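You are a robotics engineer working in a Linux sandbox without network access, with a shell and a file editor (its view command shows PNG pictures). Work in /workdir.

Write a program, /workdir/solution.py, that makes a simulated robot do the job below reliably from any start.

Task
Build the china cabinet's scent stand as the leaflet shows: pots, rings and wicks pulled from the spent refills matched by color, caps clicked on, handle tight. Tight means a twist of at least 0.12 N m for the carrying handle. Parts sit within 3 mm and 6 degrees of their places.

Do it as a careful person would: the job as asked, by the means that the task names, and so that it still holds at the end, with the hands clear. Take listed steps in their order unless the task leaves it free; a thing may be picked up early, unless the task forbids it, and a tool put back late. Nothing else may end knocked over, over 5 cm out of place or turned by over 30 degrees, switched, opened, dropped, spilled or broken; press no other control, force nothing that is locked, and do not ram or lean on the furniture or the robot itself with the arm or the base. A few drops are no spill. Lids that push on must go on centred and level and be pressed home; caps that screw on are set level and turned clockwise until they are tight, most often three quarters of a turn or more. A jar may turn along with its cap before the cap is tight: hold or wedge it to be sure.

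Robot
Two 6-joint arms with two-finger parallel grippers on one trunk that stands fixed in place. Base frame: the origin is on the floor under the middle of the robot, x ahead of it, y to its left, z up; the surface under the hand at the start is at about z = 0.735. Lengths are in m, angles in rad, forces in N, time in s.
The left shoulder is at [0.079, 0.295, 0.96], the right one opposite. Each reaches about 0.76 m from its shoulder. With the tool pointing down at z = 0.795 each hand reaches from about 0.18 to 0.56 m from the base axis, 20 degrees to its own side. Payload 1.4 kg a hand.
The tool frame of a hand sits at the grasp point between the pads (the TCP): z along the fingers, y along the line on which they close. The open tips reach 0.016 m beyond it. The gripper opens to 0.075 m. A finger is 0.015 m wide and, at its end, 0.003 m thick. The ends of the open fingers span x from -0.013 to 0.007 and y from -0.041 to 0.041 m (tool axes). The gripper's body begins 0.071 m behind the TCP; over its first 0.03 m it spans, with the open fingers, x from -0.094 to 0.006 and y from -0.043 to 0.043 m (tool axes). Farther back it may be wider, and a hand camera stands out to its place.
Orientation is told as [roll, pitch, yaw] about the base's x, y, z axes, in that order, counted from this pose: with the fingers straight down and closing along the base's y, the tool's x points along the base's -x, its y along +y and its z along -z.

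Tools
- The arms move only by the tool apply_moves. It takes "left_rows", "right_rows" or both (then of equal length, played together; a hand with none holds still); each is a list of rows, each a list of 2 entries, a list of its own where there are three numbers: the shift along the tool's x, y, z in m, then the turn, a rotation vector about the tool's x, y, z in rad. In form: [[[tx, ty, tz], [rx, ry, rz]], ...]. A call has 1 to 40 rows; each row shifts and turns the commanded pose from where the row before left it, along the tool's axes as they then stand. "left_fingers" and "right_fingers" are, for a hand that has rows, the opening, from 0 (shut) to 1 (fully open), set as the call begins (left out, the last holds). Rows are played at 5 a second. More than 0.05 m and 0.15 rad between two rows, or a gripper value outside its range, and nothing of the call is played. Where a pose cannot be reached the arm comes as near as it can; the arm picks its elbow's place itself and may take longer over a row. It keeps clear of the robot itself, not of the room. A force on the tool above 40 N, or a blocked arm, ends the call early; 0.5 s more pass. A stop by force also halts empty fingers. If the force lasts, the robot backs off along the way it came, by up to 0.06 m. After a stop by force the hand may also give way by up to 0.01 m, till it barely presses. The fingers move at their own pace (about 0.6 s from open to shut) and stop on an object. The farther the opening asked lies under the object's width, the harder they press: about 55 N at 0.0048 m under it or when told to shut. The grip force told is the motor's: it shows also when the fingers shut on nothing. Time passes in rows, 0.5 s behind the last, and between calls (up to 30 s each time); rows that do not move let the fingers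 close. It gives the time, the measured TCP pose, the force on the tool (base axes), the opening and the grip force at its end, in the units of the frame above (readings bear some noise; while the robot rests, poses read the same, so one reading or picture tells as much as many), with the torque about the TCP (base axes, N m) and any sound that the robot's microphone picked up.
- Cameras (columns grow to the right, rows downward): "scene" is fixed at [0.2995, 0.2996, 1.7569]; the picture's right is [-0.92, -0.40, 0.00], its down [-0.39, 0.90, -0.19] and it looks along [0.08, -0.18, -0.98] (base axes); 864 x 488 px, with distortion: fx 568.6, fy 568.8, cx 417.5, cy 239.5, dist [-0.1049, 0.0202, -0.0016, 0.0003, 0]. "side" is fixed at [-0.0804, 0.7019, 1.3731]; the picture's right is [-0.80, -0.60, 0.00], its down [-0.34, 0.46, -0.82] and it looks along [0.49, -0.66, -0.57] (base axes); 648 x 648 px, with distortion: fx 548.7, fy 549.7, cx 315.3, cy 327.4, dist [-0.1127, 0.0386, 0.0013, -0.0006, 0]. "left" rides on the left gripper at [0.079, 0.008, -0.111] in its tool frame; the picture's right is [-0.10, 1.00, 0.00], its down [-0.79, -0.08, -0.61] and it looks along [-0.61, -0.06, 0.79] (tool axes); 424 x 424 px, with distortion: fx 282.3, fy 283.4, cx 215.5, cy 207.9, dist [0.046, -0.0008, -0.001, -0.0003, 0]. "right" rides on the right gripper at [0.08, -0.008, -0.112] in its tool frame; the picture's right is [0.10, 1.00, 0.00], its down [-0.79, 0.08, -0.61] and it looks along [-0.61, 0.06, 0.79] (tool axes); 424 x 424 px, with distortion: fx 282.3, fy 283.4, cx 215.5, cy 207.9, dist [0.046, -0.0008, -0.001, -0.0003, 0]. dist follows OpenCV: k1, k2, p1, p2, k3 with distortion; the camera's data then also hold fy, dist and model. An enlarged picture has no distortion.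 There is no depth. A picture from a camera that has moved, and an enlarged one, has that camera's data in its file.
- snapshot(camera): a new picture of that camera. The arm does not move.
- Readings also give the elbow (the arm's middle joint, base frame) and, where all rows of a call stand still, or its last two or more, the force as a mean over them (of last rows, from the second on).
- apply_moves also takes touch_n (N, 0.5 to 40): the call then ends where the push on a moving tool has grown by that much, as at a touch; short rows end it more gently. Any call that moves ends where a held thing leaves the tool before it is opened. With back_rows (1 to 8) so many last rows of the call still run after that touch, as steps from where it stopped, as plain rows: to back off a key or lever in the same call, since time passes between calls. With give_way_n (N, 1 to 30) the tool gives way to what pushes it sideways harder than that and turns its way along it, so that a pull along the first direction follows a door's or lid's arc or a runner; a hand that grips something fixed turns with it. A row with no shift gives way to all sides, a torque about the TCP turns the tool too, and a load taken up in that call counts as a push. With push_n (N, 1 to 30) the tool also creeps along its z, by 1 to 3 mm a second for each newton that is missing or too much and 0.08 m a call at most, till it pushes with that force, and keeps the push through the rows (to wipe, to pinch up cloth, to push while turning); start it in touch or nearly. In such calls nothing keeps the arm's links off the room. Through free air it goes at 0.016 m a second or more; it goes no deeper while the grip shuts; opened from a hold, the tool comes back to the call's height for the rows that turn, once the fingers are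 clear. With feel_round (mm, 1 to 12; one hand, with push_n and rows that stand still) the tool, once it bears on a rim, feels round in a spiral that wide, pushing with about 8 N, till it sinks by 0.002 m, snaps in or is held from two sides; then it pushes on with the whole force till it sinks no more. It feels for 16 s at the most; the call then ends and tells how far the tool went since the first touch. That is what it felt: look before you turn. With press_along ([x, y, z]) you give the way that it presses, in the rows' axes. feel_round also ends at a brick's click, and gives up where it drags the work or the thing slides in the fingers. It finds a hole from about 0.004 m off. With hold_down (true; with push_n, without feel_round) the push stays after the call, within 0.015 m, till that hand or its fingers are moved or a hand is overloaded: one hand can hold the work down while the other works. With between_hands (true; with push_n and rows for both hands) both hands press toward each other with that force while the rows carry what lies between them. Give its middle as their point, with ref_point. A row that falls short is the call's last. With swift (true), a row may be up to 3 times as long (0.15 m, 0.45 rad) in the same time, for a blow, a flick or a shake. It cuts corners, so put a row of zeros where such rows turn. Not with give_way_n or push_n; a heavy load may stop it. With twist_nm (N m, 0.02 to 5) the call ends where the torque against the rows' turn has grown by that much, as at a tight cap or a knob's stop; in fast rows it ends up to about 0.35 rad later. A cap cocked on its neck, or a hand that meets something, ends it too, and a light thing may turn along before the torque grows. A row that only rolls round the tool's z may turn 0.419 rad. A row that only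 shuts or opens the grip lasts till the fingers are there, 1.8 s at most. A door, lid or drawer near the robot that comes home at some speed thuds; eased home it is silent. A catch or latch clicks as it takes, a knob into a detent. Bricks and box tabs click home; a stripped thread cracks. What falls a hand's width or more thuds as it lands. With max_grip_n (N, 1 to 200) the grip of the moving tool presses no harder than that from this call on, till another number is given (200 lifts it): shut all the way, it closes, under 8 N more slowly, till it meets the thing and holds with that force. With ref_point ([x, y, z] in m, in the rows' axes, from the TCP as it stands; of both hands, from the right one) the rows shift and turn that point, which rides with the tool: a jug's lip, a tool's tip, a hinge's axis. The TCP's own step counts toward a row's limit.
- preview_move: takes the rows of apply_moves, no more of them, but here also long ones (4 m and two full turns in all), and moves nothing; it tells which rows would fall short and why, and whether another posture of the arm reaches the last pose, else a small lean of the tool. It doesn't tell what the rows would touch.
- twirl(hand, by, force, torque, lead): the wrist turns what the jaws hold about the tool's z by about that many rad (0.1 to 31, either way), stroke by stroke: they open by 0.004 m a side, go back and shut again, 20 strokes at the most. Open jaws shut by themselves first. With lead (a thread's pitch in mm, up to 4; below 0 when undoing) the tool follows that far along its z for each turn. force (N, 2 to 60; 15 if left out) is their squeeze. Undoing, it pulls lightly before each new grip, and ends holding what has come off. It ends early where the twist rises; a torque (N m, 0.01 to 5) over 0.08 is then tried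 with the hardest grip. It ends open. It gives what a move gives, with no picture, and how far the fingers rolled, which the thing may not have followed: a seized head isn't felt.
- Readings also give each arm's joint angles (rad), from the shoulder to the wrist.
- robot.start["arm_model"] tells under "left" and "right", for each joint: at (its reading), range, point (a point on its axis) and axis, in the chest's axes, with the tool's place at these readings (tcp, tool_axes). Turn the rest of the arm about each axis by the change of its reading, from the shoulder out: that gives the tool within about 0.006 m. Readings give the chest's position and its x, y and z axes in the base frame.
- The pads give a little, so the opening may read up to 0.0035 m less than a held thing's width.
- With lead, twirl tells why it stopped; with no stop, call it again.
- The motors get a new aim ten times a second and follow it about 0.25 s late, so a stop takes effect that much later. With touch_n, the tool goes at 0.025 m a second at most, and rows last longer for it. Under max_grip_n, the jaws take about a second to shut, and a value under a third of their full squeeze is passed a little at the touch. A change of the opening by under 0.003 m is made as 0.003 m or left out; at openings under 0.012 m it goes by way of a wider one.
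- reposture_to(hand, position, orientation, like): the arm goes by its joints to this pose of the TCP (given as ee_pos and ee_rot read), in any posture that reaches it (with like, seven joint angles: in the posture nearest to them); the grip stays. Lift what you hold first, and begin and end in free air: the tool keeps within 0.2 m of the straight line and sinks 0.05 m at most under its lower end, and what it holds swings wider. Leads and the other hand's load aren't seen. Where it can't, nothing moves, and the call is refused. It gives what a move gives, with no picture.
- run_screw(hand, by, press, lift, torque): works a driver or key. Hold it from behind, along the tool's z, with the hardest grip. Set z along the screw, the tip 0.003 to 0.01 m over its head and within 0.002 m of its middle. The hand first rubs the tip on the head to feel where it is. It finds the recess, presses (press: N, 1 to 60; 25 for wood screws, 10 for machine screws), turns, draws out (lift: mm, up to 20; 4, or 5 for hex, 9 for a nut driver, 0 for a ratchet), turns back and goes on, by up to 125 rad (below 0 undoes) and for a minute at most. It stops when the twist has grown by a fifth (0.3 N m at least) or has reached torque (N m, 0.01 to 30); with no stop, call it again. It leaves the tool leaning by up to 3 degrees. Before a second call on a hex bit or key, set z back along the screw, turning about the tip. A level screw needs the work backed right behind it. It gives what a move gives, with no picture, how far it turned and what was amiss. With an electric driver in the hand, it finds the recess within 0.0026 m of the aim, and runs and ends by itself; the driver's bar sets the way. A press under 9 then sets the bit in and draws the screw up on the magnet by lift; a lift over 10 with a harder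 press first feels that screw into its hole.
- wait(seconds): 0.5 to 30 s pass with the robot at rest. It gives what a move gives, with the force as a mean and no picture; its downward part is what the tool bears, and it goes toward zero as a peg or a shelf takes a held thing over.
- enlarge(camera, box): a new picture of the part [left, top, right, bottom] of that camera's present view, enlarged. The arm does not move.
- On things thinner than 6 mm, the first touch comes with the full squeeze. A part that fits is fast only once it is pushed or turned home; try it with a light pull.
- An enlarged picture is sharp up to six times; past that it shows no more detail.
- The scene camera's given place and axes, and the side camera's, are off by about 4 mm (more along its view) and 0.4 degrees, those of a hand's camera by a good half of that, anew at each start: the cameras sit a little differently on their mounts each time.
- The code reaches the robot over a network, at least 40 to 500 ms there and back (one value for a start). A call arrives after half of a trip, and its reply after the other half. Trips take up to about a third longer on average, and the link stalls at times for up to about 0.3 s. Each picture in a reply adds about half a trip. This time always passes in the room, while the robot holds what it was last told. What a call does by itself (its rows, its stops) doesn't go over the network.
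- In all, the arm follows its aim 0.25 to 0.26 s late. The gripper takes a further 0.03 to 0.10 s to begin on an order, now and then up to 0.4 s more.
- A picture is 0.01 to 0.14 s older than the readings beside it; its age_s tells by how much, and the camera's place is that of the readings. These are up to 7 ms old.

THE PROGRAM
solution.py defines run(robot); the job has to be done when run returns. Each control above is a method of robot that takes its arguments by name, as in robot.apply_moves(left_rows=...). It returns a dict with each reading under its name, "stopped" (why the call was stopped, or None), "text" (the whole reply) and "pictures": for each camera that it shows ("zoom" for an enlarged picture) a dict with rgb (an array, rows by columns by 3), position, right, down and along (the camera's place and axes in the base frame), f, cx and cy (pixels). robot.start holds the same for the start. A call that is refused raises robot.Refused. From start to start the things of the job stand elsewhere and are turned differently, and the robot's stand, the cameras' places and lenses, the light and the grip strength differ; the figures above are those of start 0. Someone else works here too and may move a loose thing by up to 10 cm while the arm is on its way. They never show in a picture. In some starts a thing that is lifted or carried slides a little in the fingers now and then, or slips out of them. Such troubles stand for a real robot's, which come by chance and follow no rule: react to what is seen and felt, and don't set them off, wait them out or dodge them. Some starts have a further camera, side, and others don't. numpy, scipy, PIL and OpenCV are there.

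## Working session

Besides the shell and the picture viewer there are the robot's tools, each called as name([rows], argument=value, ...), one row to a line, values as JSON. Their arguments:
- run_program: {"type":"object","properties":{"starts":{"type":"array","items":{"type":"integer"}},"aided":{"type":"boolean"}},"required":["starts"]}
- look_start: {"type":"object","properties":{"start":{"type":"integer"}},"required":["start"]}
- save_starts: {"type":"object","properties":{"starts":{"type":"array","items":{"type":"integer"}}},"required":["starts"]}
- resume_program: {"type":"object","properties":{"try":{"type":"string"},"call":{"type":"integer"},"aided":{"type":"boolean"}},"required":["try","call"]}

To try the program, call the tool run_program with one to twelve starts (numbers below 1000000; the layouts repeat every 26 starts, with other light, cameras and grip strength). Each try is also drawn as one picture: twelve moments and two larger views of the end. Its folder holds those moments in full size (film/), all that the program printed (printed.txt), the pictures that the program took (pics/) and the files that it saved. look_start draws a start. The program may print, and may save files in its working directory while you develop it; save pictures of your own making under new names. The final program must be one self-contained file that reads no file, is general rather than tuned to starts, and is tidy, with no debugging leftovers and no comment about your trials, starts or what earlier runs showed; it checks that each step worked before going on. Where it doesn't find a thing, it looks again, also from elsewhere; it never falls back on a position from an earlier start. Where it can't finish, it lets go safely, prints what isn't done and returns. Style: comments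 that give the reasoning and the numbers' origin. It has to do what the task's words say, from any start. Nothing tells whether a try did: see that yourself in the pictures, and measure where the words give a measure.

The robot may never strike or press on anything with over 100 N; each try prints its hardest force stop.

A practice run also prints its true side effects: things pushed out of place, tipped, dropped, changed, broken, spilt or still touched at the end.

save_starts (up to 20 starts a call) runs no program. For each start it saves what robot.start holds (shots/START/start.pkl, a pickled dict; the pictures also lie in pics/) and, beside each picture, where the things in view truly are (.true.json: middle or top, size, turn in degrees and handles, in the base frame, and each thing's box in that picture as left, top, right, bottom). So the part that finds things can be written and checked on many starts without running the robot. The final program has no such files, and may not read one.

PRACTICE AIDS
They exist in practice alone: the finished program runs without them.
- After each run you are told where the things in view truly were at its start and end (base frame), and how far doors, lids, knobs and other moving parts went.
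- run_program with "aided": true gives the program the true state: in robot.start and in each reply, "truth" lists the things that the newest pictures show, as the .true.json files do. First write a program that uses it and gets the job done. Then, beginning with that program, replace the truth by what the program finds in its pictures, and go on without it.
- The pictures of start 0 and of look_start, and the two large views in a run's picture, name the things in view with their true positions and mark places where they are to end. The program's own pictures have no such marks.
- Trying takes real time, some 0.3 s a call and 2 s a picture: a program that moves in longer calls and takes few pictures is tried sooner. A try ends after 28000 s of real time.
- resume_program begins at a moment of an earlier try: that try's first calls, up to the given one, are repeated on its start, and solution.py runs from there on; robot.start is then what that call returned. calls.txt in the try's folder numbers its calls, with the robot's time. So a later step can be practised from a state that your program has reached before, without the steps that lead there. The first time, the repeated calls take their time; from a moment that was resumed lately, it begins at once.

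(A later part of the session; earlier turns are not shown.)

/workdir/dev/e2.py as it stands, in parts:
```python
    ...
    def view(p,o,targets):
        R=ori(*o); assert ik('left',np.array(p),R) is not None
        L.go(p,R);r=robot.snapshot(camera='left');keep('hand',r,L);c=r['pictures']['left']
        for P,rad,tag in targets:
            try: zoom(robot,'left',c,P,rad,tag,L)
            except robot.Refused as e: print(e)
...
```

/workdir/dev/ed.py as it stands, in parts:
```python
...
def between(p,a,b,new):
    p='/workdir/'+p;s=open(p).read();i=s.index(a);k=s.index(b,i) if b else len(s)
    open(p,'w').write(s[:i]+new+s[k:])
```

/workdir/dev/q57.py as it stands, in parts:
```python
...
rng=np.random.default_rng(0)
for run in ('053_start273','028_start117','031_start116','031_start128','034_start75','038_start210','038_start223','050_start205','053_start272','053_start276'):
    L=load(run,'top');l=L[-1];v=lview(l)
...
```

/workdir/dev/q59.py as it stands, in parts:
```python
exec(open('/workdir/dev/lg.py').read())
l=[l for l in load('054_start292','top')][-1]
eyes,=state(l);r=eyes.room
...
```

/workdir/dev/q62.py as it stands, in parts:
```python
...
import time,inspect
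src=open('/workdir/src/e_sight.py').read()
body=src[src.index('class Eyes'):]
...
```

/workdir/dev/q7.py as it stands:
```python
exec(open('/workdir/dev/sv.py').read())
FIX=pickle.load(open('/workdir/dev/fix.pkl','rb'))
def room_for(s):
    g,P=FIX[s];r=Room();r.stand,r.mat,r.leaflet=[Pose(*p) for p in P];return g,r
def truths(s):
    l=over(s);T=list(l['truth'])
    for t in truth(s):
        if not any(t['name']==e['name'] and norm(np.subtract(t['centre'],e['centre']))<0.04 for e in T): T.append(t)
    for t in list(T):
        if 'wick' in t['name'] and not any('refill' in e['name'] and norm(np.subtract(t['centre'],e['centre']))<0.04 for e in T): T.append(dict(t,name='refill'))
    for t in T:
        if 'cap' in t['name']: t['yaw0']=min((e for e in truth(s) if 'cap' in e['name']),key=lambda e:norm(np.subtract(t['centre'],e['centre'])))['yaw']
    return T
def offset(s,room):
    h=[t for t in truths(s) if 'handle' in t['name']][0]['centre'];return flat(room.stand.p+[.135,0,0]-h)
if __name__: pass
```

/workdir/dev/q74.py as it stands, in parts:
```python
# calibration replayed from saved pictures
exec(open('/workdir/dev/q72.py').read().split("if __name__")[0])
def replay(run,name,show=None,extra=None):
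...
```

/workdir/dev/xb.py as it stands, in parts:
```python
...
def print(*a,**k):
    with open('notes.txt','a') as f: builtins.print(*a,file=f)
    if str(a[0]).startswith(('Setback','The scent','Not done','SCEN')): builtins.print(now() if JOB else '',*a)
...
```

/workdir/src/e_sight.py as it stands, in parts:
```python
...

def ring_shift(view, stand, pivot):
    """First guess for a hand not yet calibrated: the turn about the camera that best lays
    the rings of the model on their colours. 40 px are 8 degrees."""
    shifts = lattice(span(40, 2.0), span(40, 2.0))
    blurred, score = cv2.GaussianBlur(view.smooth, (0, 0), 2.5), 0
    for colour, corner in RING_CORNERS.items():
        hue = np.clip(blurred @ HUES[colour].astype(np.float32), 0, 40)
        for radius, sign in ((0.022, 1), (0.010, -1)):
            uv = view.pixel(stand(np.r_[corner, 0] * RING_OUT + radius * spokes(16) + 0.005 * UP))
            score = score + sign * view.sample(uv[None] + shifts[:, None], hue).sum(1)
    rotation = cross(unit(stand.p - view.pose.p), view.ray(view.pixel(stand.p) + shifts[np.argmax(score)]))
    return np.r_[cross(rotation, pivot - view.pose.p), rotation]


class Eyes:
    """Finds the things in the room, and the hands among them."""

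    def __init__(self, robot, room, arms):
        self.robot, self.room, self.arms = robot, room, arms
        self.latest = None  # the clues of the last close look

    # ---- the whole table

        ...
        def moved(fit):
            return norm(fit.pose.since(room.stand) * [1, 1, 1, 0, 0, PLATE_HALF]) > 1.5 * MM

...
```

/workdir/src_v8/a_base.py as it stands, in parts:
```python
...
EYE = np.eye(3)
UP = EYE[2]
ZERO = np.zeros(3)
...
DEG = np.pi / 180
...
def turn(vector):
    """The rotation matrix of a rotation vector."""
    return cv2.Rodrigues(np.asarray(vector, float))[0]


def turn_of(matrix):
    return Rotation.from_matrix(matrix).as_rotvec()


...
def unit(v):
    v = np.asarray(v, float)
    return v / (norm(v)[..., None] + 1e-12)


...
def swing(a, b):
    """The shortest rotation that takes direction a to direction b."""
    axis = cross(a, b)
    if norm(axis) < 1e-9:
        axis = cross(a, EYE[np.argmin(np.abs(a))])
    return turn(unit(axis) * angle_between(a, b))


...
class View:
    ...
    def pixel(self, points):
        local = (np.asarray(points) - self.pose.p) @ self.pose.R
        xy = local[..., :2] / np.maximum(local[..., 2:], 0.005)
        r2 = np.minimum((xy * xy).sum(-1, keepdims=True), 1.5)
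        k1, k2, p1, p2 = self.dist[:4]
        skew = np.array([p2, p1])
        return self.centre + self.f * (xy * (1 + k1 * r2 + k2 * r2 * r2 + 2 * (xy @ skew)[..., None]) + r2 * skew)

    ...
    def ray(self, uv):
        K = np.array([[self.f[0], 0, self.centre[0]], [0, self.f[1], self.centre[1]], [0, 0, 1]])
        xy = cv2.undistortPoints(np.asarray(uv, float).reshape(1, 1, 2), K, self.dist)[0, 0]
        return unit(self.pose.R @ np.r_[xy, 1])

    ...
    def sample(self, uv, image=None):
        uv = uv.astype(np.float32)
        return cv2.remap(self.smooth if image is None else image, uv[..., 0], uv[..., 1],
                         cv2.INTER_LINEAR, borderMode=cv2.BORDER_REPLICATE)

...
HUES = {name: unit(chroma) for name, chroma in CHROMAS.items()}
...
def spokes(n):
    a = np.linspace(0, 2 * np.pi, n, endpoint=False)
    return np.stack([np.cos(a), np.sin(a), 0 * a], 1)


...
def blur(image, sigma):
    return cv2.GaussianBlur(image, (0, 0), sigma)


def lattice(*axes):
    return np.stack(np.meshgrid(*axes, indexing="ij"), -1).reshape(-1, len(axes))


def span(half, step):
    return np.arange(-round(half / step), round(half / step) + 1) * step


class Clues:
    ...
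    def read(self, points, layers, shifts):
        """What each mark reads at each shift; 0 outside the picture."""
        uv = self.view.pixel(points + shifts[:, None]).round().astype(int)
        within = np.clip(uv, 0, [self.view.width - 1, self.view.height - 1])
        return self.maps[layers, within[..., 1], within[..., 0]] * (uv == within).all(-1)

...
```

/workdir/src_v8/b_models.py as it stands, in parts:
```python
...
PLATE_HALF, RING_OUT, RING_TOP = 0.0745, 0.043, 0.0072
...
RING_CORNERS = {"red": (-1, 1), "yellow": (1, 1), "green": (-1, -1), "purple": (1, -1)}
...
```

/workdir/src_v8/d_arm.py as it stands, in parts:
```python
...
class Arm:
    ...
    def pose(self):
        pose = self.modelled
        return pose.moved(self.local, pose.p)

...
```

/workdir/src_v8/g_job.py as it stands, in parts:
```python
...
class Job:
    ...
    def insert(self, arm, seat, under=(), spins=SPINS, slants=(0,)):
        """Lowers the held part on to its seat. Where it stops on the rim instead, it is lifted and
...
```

View /workdir/pics/m1.png

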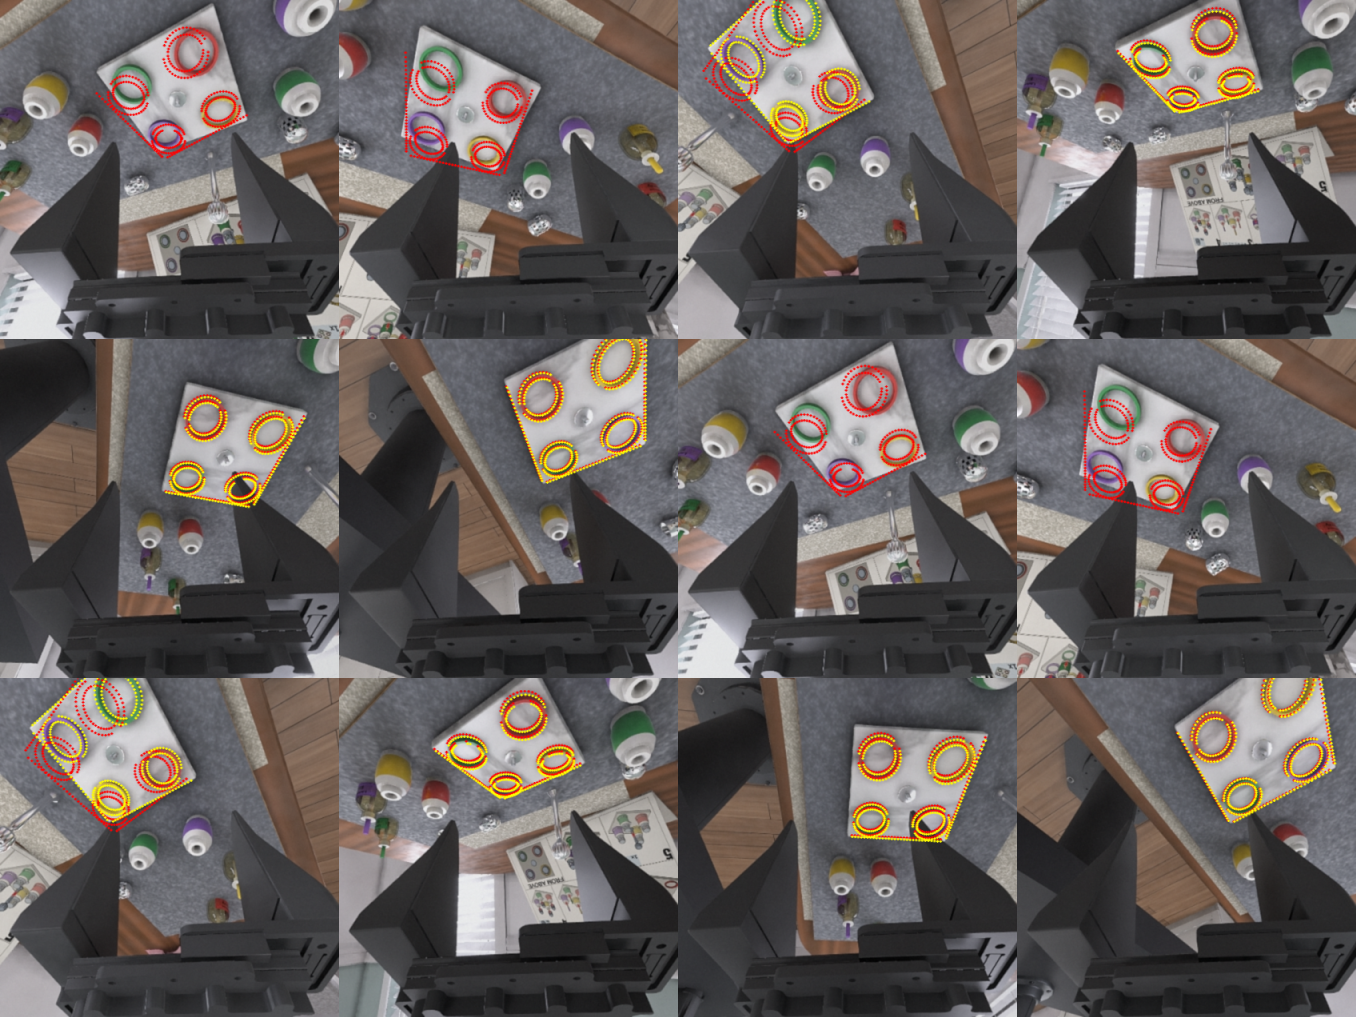

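```bash
cd /workdir; cat > dev/q75.py <<'E'
exec(open('/workdir/dev/q74.py').read().split("if __name__")[0])
rng=np.random.default_rng(1);tot=[]
for run in ('054_start292','053_start272','053_start275','053_start279','054_start284','054_start288','054_start290'):
    for name in ('left','right'):
        o,ref=replay(run,name);row=[sum(o)]
        for k in range(4):
            want=np.r_[rng.normal(size=3)*1.2,rng.normal(size=2)*4,rng.choice([-1,1])*rng.uniform(7,12)]  # the error that is left to find
            o,e=replay(run,name,extra=np.r_[(ref-want)*DEG,np.zeros(10)]);row.append((sum(o),float(round(abs(e-ref)[5],1))));tot.append(sum(o))
        print(run,name,ref,row,flush=True)
print(np.bincount(tot))
E
export OMP_NUM_THREADS=1; python3 dev/q75.py > tmp/q75_old.txt 2>&1 &
sleep 4; python3 - <<'E'
import sys;sys.path.insert(0,'/workdir/dev')
from ed import between
between('src/e_sight.py','def ring_shift','class Eyes','''def ring_shift(view, stand, pivot):
    """First guess for a hand not yet calibrated: the turn about the camera that best lays the
    rings of the model on their colours. 50 px are 10 degrees, and the wrist may be rolled as far."""
    sight, shifts = unit(stand.p - view.pose.p), lattice(span(50, 2.0), span(50, 2.0))
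    rolls = span(12 * DEG, 4 * DEG)[:, None] * sight
    blurred, scores = blur(view.smooth, 2.5), np.zeros((len(rolls), len(shifts)))
    for colour, corner in RING_CORNERS.items():
        hue = np.clip(blurred @ HUES[colour].astype(np.float32), 0, 40)
        for (i, roll), (radius, sign) in product(enumerate(rolls), ((0.022, 1), (0.010, -1))):
            rolled = stand.moved(np.r_[ZERO, roll], stand.p)
            uv = view.pixel(rolled(np.r_[corner, 0] * RING_OUT + radius * spokes(16) + 0.005 * UP))
            scores[i] += sign * view.sample(uv[None] + shifts[:, None], hue).sum(1)
    i, k = np.unravel_index(scores.argmax(), scores.shape)
    R = swing(sight, view.ray(view.pixel(stand.p) + shifts[k])) @ turn(rolls[i])
    return np.r_[(R - EYE) @ (pivot - view.pose.p), turn_of(R)]


''')
E
time python3 dev/q75.py > tmp/q75_new.txt 2>&1; wait; cat tmp/q75_old.txt tmp/q75_new.txt
```

```text
Traceback (most recent call last):
  File "/workdir/dev/q75.py", line 1, in <module>
    exec(open('/workdir/dev/q74.py').read().split("if __name__")[0])
    ~~~~^^^^^^^^^^^^^^^^^^^^^^^^^^^^^^^^^^^^^^^^^^^^^^^^^^^^^^^^^^^^
  File "<string>", line 2
    exec(open('/workdir/dev/q72.py').read().split("
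                                                  ^
SyntaxError: unterminated string literal (detected at line 2)
Traceback (most recent call last):
  File "/workdir/dev/q75.py", line 1, in <module>
    exec(open('/workdir/dev/q74.py').read().split("if __name__")[0])
    ~~~~^^^^^^^^^^^^^^^^^^^^^^^^^^^^^^^^^^^^^^^^^^^^^^^^^^^^^^^^^^^^
  File "<string>", line 2
    exec(open('/workdir/dev/q72.py').read().split("
                                                  ^
SyntaxError: unterminated string literal (detected at line 2)
real	0m0.029s
user	0m0.020s
sys	0m0.008s
```

```bash
cd /workdir; sed -i '1s/.*/exec(open("\/workdir\/dev\/q74.py").read().rsplit("if __name__",1)[0])\nif len(sys.argv)>1: s=open("\/workdir\/src_v8\/e_sight.py").read();exec(s[s.index("def ring_shift"):s.index("class Eyes")])/' dev/q75.py; export OMP_NUM_THREADS=1; python3 dev/q75.py old > tmp/q75_old.txt 2>&1 &
cd /workdir; time python3 dev/q75.py > tmp/q75_new.txt 2>&1; wait; cat tmp/q75_old.txt tmp/q75_new.txt
```

```text
054_start292 left [ 0.4 -0.6  0.2 -0.5  0.7 -8.8] [4, (6, 0.6), (4, 0.1), (5, 0.1), (0, 10.6)]
054_start292 right [ 1.  -0.6 -0.2 -1.4  2.6 -0.4] [6, (0, 10.9), (5, 0.3), (5, 0.1), (4, 0.2)]
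053_start272 left [ 0.9 -0.4  0.8  3.1 -3.   1. ] [6, (6, 0.2), (4, 0.3), (2, 1.8), (5, 0.4)]
053_start272 right [ 0.5 -0.4  0.3  1.   2.  -1. ] [6, (0, 7.3), (6, 0.3), (0, 8.9), (0, 11.1)]
053_start275 left [-0.6 -0.5  0.  -0.  -2.2 -2.2] [6, (1, 1.0), (5, 0.0), (2, 0.9), (5, 0.6)]
053_start275 right [ 0.3 -0.5  0.1 -2.   0.5 -0.7] [6, (4, 0.2), (3, 0.1), (0, 11.8), (6, 0.1)]
053_start279 left [ 1.2 -0.9  0.2 -0.7  1.4  1.1] [6, (6, 0.2), (0, 8.8), (5, 0.4), (4, 0.5)]
053_start279 right [ 0.9 -0.5 -0.3  0.   2.3  2.7] [6, (5, 0.1), (0, 7.6), (5, 0.9), (2, 0.6)]
054_start284 left [-0.4 -0.1  0.2  0.5 -1.  -2.6] [6, (5, 0.0), (6, 0.3), (5, 0.4), (5, 0.3)]
054_start284 right [-0.6 -0.6 -0.3  1.3 -1.  -0.8] [6, (5, 0.1), (5, 0.2), (6, 0.0), (0, 7.1)]
054_start288 left [ 1.2 -1.   0.1 -2.6 -0.1  1.6] [6, (6, 0.3), (5, 0.5), (5, 0.7), (4, 0.4)]
054_start288 right [ 1.  -0.3  0.3  1.   2.2 -0.8] [6, (6, 0.5), (5, 0.0), (0, 9.8), (5, 0.2)]
054_start290 left [ 0.8 -1.   0.3 -1.1  1.5  1.2] [6, (6, 0.5), (6, 0.2), (6, 0.6), (6, 0.1)]
054_start290 right [ 0.1 -0.4  0.5  0.4 -0.2 -0.5] [6, (6, 0.5), (6, 0.5), (6, 0.4), (6, 0.3)]
[10  1  3  1  6 18 17]
054_start292 left [ 0.4 -0.7  0.7 -1.   0.7 -8.8] [6, (6, 0.6), (6, 0.1), (6, 0.3), (4, 0.1)]
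054_start292 right [ 1.  -0.6 -0.2 -1.5  2.6 -0.4] [6, (6, 0.2), (5, 0.4), (6, 0.1), (6, 0.1)]
053_start272 left [ 0.9 -0.5  0.8  3.2 -3.   1. ] [6, (6, 0.2), (6, 0.1), (6, 0.6), (6, 0.4)]
053_start272 right [ 0.5 -0.4  0.3  1.   2.  -1. ] [6, (6, 0.1), (6, 0.3), (5, 0.3), (6, 0.0)]
053_start275 left [-0.6 -0.5  0.  -0.  -2.2 -2.2] [6, (6, 0.3), (6, 0.0), (5, 0.7), (6, 0.3)]
053_start275 right [ 0.3 -0.5  0.1 -2.   0.5 -0.7] [6, (6, 0.2), (6, 0.1), (6, 0.3), (6, 0.1)]
053_start279 left [ 1.2 -0.9  0.2 -0.7  1.4  1.1] [6, (6, 0.2), (2, 1.0), (6, 0.4), (6, 0.1)]
053_start279 right [ 0.8 -0.5 -0.3  0.   2.3  2.6] [6, (6, 0.2), (4, 0.6), (6, 0.6), (6, 0.2)]
054_start284 left [-0.4 -0.1  0.2  0.5 -1.  -2.6] [6, (6, 0.3), (6, 0.3), (6, 0.6), (6, 0.3)]
054_start284 right [-0.6 -0.6 -0.3  1.3 -1.  -0.8] [6, (6, 0.2), (6, 0.2), (6, 0.0), (6, 0.0)]
054_start288 left [ 1.2 -1.   0.1 -2.6 -0.1  1.6] [6, (6, 0.3), (6, 0.4), (5, 0.7), (6, 0.0)]
054_start288 right [ 1.  -0.3  0.3  1.   2.1 -0.8] [6, (6, 0.5), (6, 0.3), (6, 0.2), (6, 0.1)]
054_start290 left [ 0.8 -1.   0.3 -1.1  1.5  1.2] [6, (6, 0.5), (6, 0.2), (6, 0.6), (6, 0.1)]
054_start290 right [ 0.1 -0.4  0.5  0.4 -0.2 -0.5] [6, (6, 0.5), (6, 0.5), (6, 0.4), (6, 0.3)]
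[ 0  0  1  0  2  4 49]
real	0m31.377s
user	0m47.529s
sys	0m0.975s
```

View /workdir/runs/044_start261/film.png

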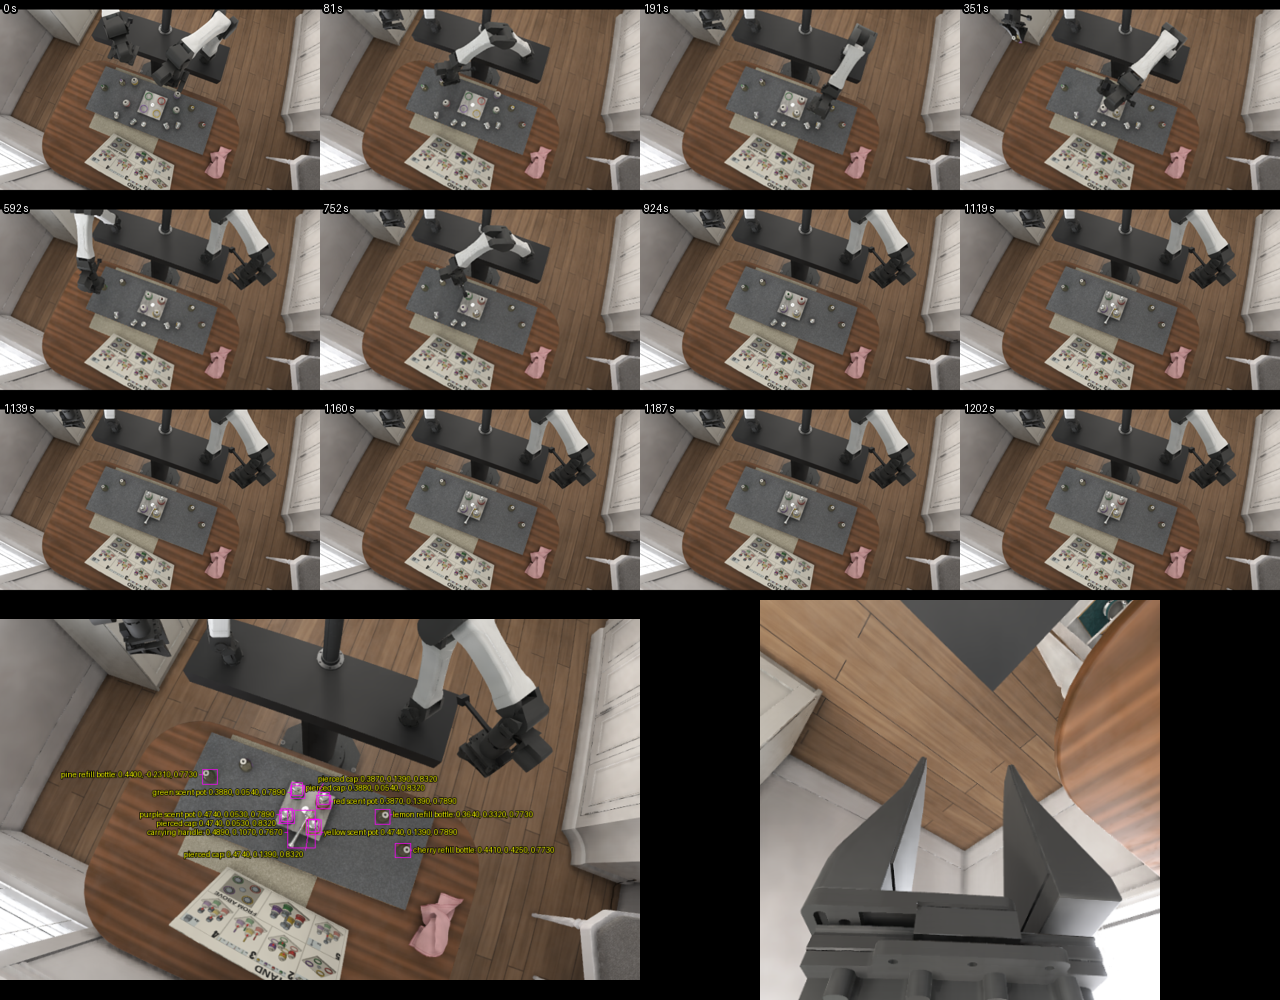

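```bash
cd /workdir; ls -d runs/04[4-9]* runs/05[0-2]* | tr '\n' ' '; diff <(cat dev/final_b.py) solution.py | grep -c '^[<>]'; grep -n "HANDLE" dev/final_b.py | head -40
```

```text
runs/044_start260 runs/044_start261 runs/044_start262 runs/044_start263 runs/044_start264 runs/044_start265 runs/044_start266 runs/044_start267 runs/044_start268 runs/044_start269 runs/044_start270 runs/044_start271 runs/045_start228 runs/046_start205 runs/047_start205 runs/048_start205 runs/049_start205 runs/050_start205 runs/051_start228 runs/052_start228 318
677:HANDLE = Solid("handle", [(11, 0), (11, 2.5), (8.5, 8), (7, 13), (5.5, 25), (4.2, 45), (5, 60), (5.9, 86), (4, 92.5),
799:        self.missing += [Thing(solid, None) for solid in (CAP, CAP, CAP, CAP, HANDLE)]
1145:EYE_CATCHERS = {POT: (0.06, 0.025), REFILL: (0.061, 0.066), BOTTLE: (0.061, 0.055), HANDLE: (0.12, 0.114),
1278:        for kinds in ([POT], [REFILL, BOTTLE], [CAP, HANDLE], list(EYE_CATCHERS)):
1395:                    ranging=solid is not HANDLE) for _, spin, start in guesses]
1453:         BOTTLE: (0.064, 0.019, 0.018), CAP: (0.021, 0.0315, 0.018), HANDLE: (0.114, 0.0286, 0.020)}
1458:         HANDLE: (0.008, 0.055)}
1688:WICK_IN_REFILL, WICK_IN_POT, CAP_ON_POT, HANDLE_ON_STUD = 0.005, 0.008, 0.0513, 0.007
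1692:HANDLE_OPENING = 0.046  # 9 mm a side round the knob, to go back for the next stroke
1697:SEAT_LEANS = {POT: (17, 52), REFILL: (23, 52), WICK: (23, 52), BOTTLE: (20, 52), CAP: (10, 33), HANDLE: (20, 33)}
2116:        space, spins = Space(self.room, arm, [self.room.placed(HANDLE)], other=False), np.arange(360, -360, -6) * DEG
2119:        free = [q is not None and space.gap(q, tool, HANDLE_OPENING) > 0.004 for q, tool in zip(postures, tools)] * 2
2126:        seat = self.room.stand + UP * HANDLE_ON_STUD
2138:        seat = self.room.placed(HANDLE).pose
2139:        grips = [grip_pose(HANDLE, lean) for lean in LEANS[1:7]]
2146:        self.travel(arm, tool.back(STAND_OFF), HANDLE_OPENING)
2151:            handle, self.room.turns = self.room.placed(HANDLE), 0.0
2160:        if abs(arm.width - GRIPS[HANDLE][1]) > 0.004:
2165:        room, seat, stops = self.room, self.room.placed(HANDLE).pose, 0
2201:            arm.grip(HANDLE_OPENING)
2214:        return [step for step in steps if not room.placed(*step)] + [(HANDLE, None)] * (not room.tight) + strays
2245:        elif room.placed(HANDLE):
2248:            self.fetch(self.seek(HANDLE), room.stand + UP * HANDLE_ON_STUD, self.start_handle)
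2264:                thing.perched = over_seat and thing.solid is not HANDLE
```

```bash
cd /workdir; python3 dev/tidy.py; rm -rf src_v9; cp -r src src_v9; cp solution.py dev/final_d.py; diff dev/final_c.py dev/final_d.py; export OMP_NUM_THREADS=1; python3 dev/q12.py 0 13
```

```text
unused: {'run': 2427}
local unused stand_marks {'eye'}
local unused mat_edges {'eye'}
local unused leaflet_edges {'eye'}
local unused finger_edges {'eye'}
2446 lines; over 120: 0 max 120
1218,1221c1218,1222
<     """First guess for a hand not yet calibrated: the turn about the camera that best lays
<     the rings of the model on their colours. 40 px are 8 degrees."""
<     shifts = lattice(span(40, 2.0), span(40, 2.0))
<     blurred, score = cv2.GaussianBlur(view.smooth, (0, 0), 2.5), 0
---
>     """First guess for a hand not yet calibrated: the turn about the camera that best lays the
>     rings of the model on their colours. 50 px are 10 degrees, and the wrist may be rolled as far."""
>     sight, shifts = unit(stand.p - view.pose.p), lattice(span(50, 2.0), span(50, 2.0))
>     rolls = span(12 * DEG, 4 * DEG)[:, None] * sight
>     blurred, scores = blur(view.smooth, 2.5), np.zeros((len(rolls), len(shifts)))
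1224,1228c1225,1231
<         for radius, sign in ((0.022, 1), (0.010, -1)):
<             uv = view.pixel(stand(np.r_[corner, 0] * RING_OUT + radius * spokes(16) + 0.005 * UP))
<             score = score + sign * view.sample(uv[None] + shifts[:, None], hue).sum(1)
<     rotation = cross(unit(stand.p - view.pose.p), view.ray(view.pixel(stand.p) + shifts[np.argmax(score)]))
<     return np.r_[cross(rotation, pivot - view.pose.p), rotation]
---
>         for (i, roll), (radius, sign) in product(enumerate(rolls), ((0.022, 1), (0.010, -1))):
>             rolled = stand.moved(np.r_[ZERO, roll], stand.p)
>             uv = view.pixel(rolled(np.r_[corner, 0] * RING_OUT + radius * spokes(16) + 0.005 * UP))
>             scores[i] += sign * view.sample(uv[None] + shifts[:, None], hue).sum(1)
>     i, k = np.unravel_index(scores.argmax(), scores.shape)
>     R = swing(sight, view.ray(view.pixel(stand.p) + shifts[k])) @ turn(rolls[i])
>     return np.r_[(R - EYE) @ (pivot - view.pose.p), turn_of(R)]
1258,1259c1261,1262
<         def find(what, marks, edges, middle, yaws, half):
<             shifts = lattice(span(half[0], 0.006), span(half[1], 0.006), [0])
---
>         def find(what, marks, edges, middle, yaws, half, step=0.006):
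>             shifts = lattice(span(half[0], step), span(half[1], step), [0])
1262c1265
<             if score < 0.45 or fit.share < 0.35:
---
>             if score + fit.share < 0.9:  # each of the three makes 1.2 or more in plain view
1266,1267c1269,1271
<         # The stand is sought wherever both hands can work on it, the leaflet on the table beyond that.
<         room.stand = find("stand", stand_marks, stand_edges, [0.45, 0, PLATE_Z], np.arange(0, 360, 6), (0.2, 0.3))
---
>         # The stand is sought wherever both hands can work on it, in steps under its rings' 4.7 mm wall;
>         # the leaflet on the table beyond that.
>         room.stand = find("stand", stand_marks, stand_edges, [0.45, 0, PLATE_Z], span(180, 6), (0.2, 0.3), 0.004)
0 7.6 missing [] [] 3.3 [('C', 0.85), ('C', 0.83), ('C', 0.81), ('H', 0.78), ('C', 0.75)]
13 7.1 missing [] [] 3.1 [('C', 0.82), ('C', 0.8), ('H', 0.78), ('C', 0.77), ('C', 0.75)]
```

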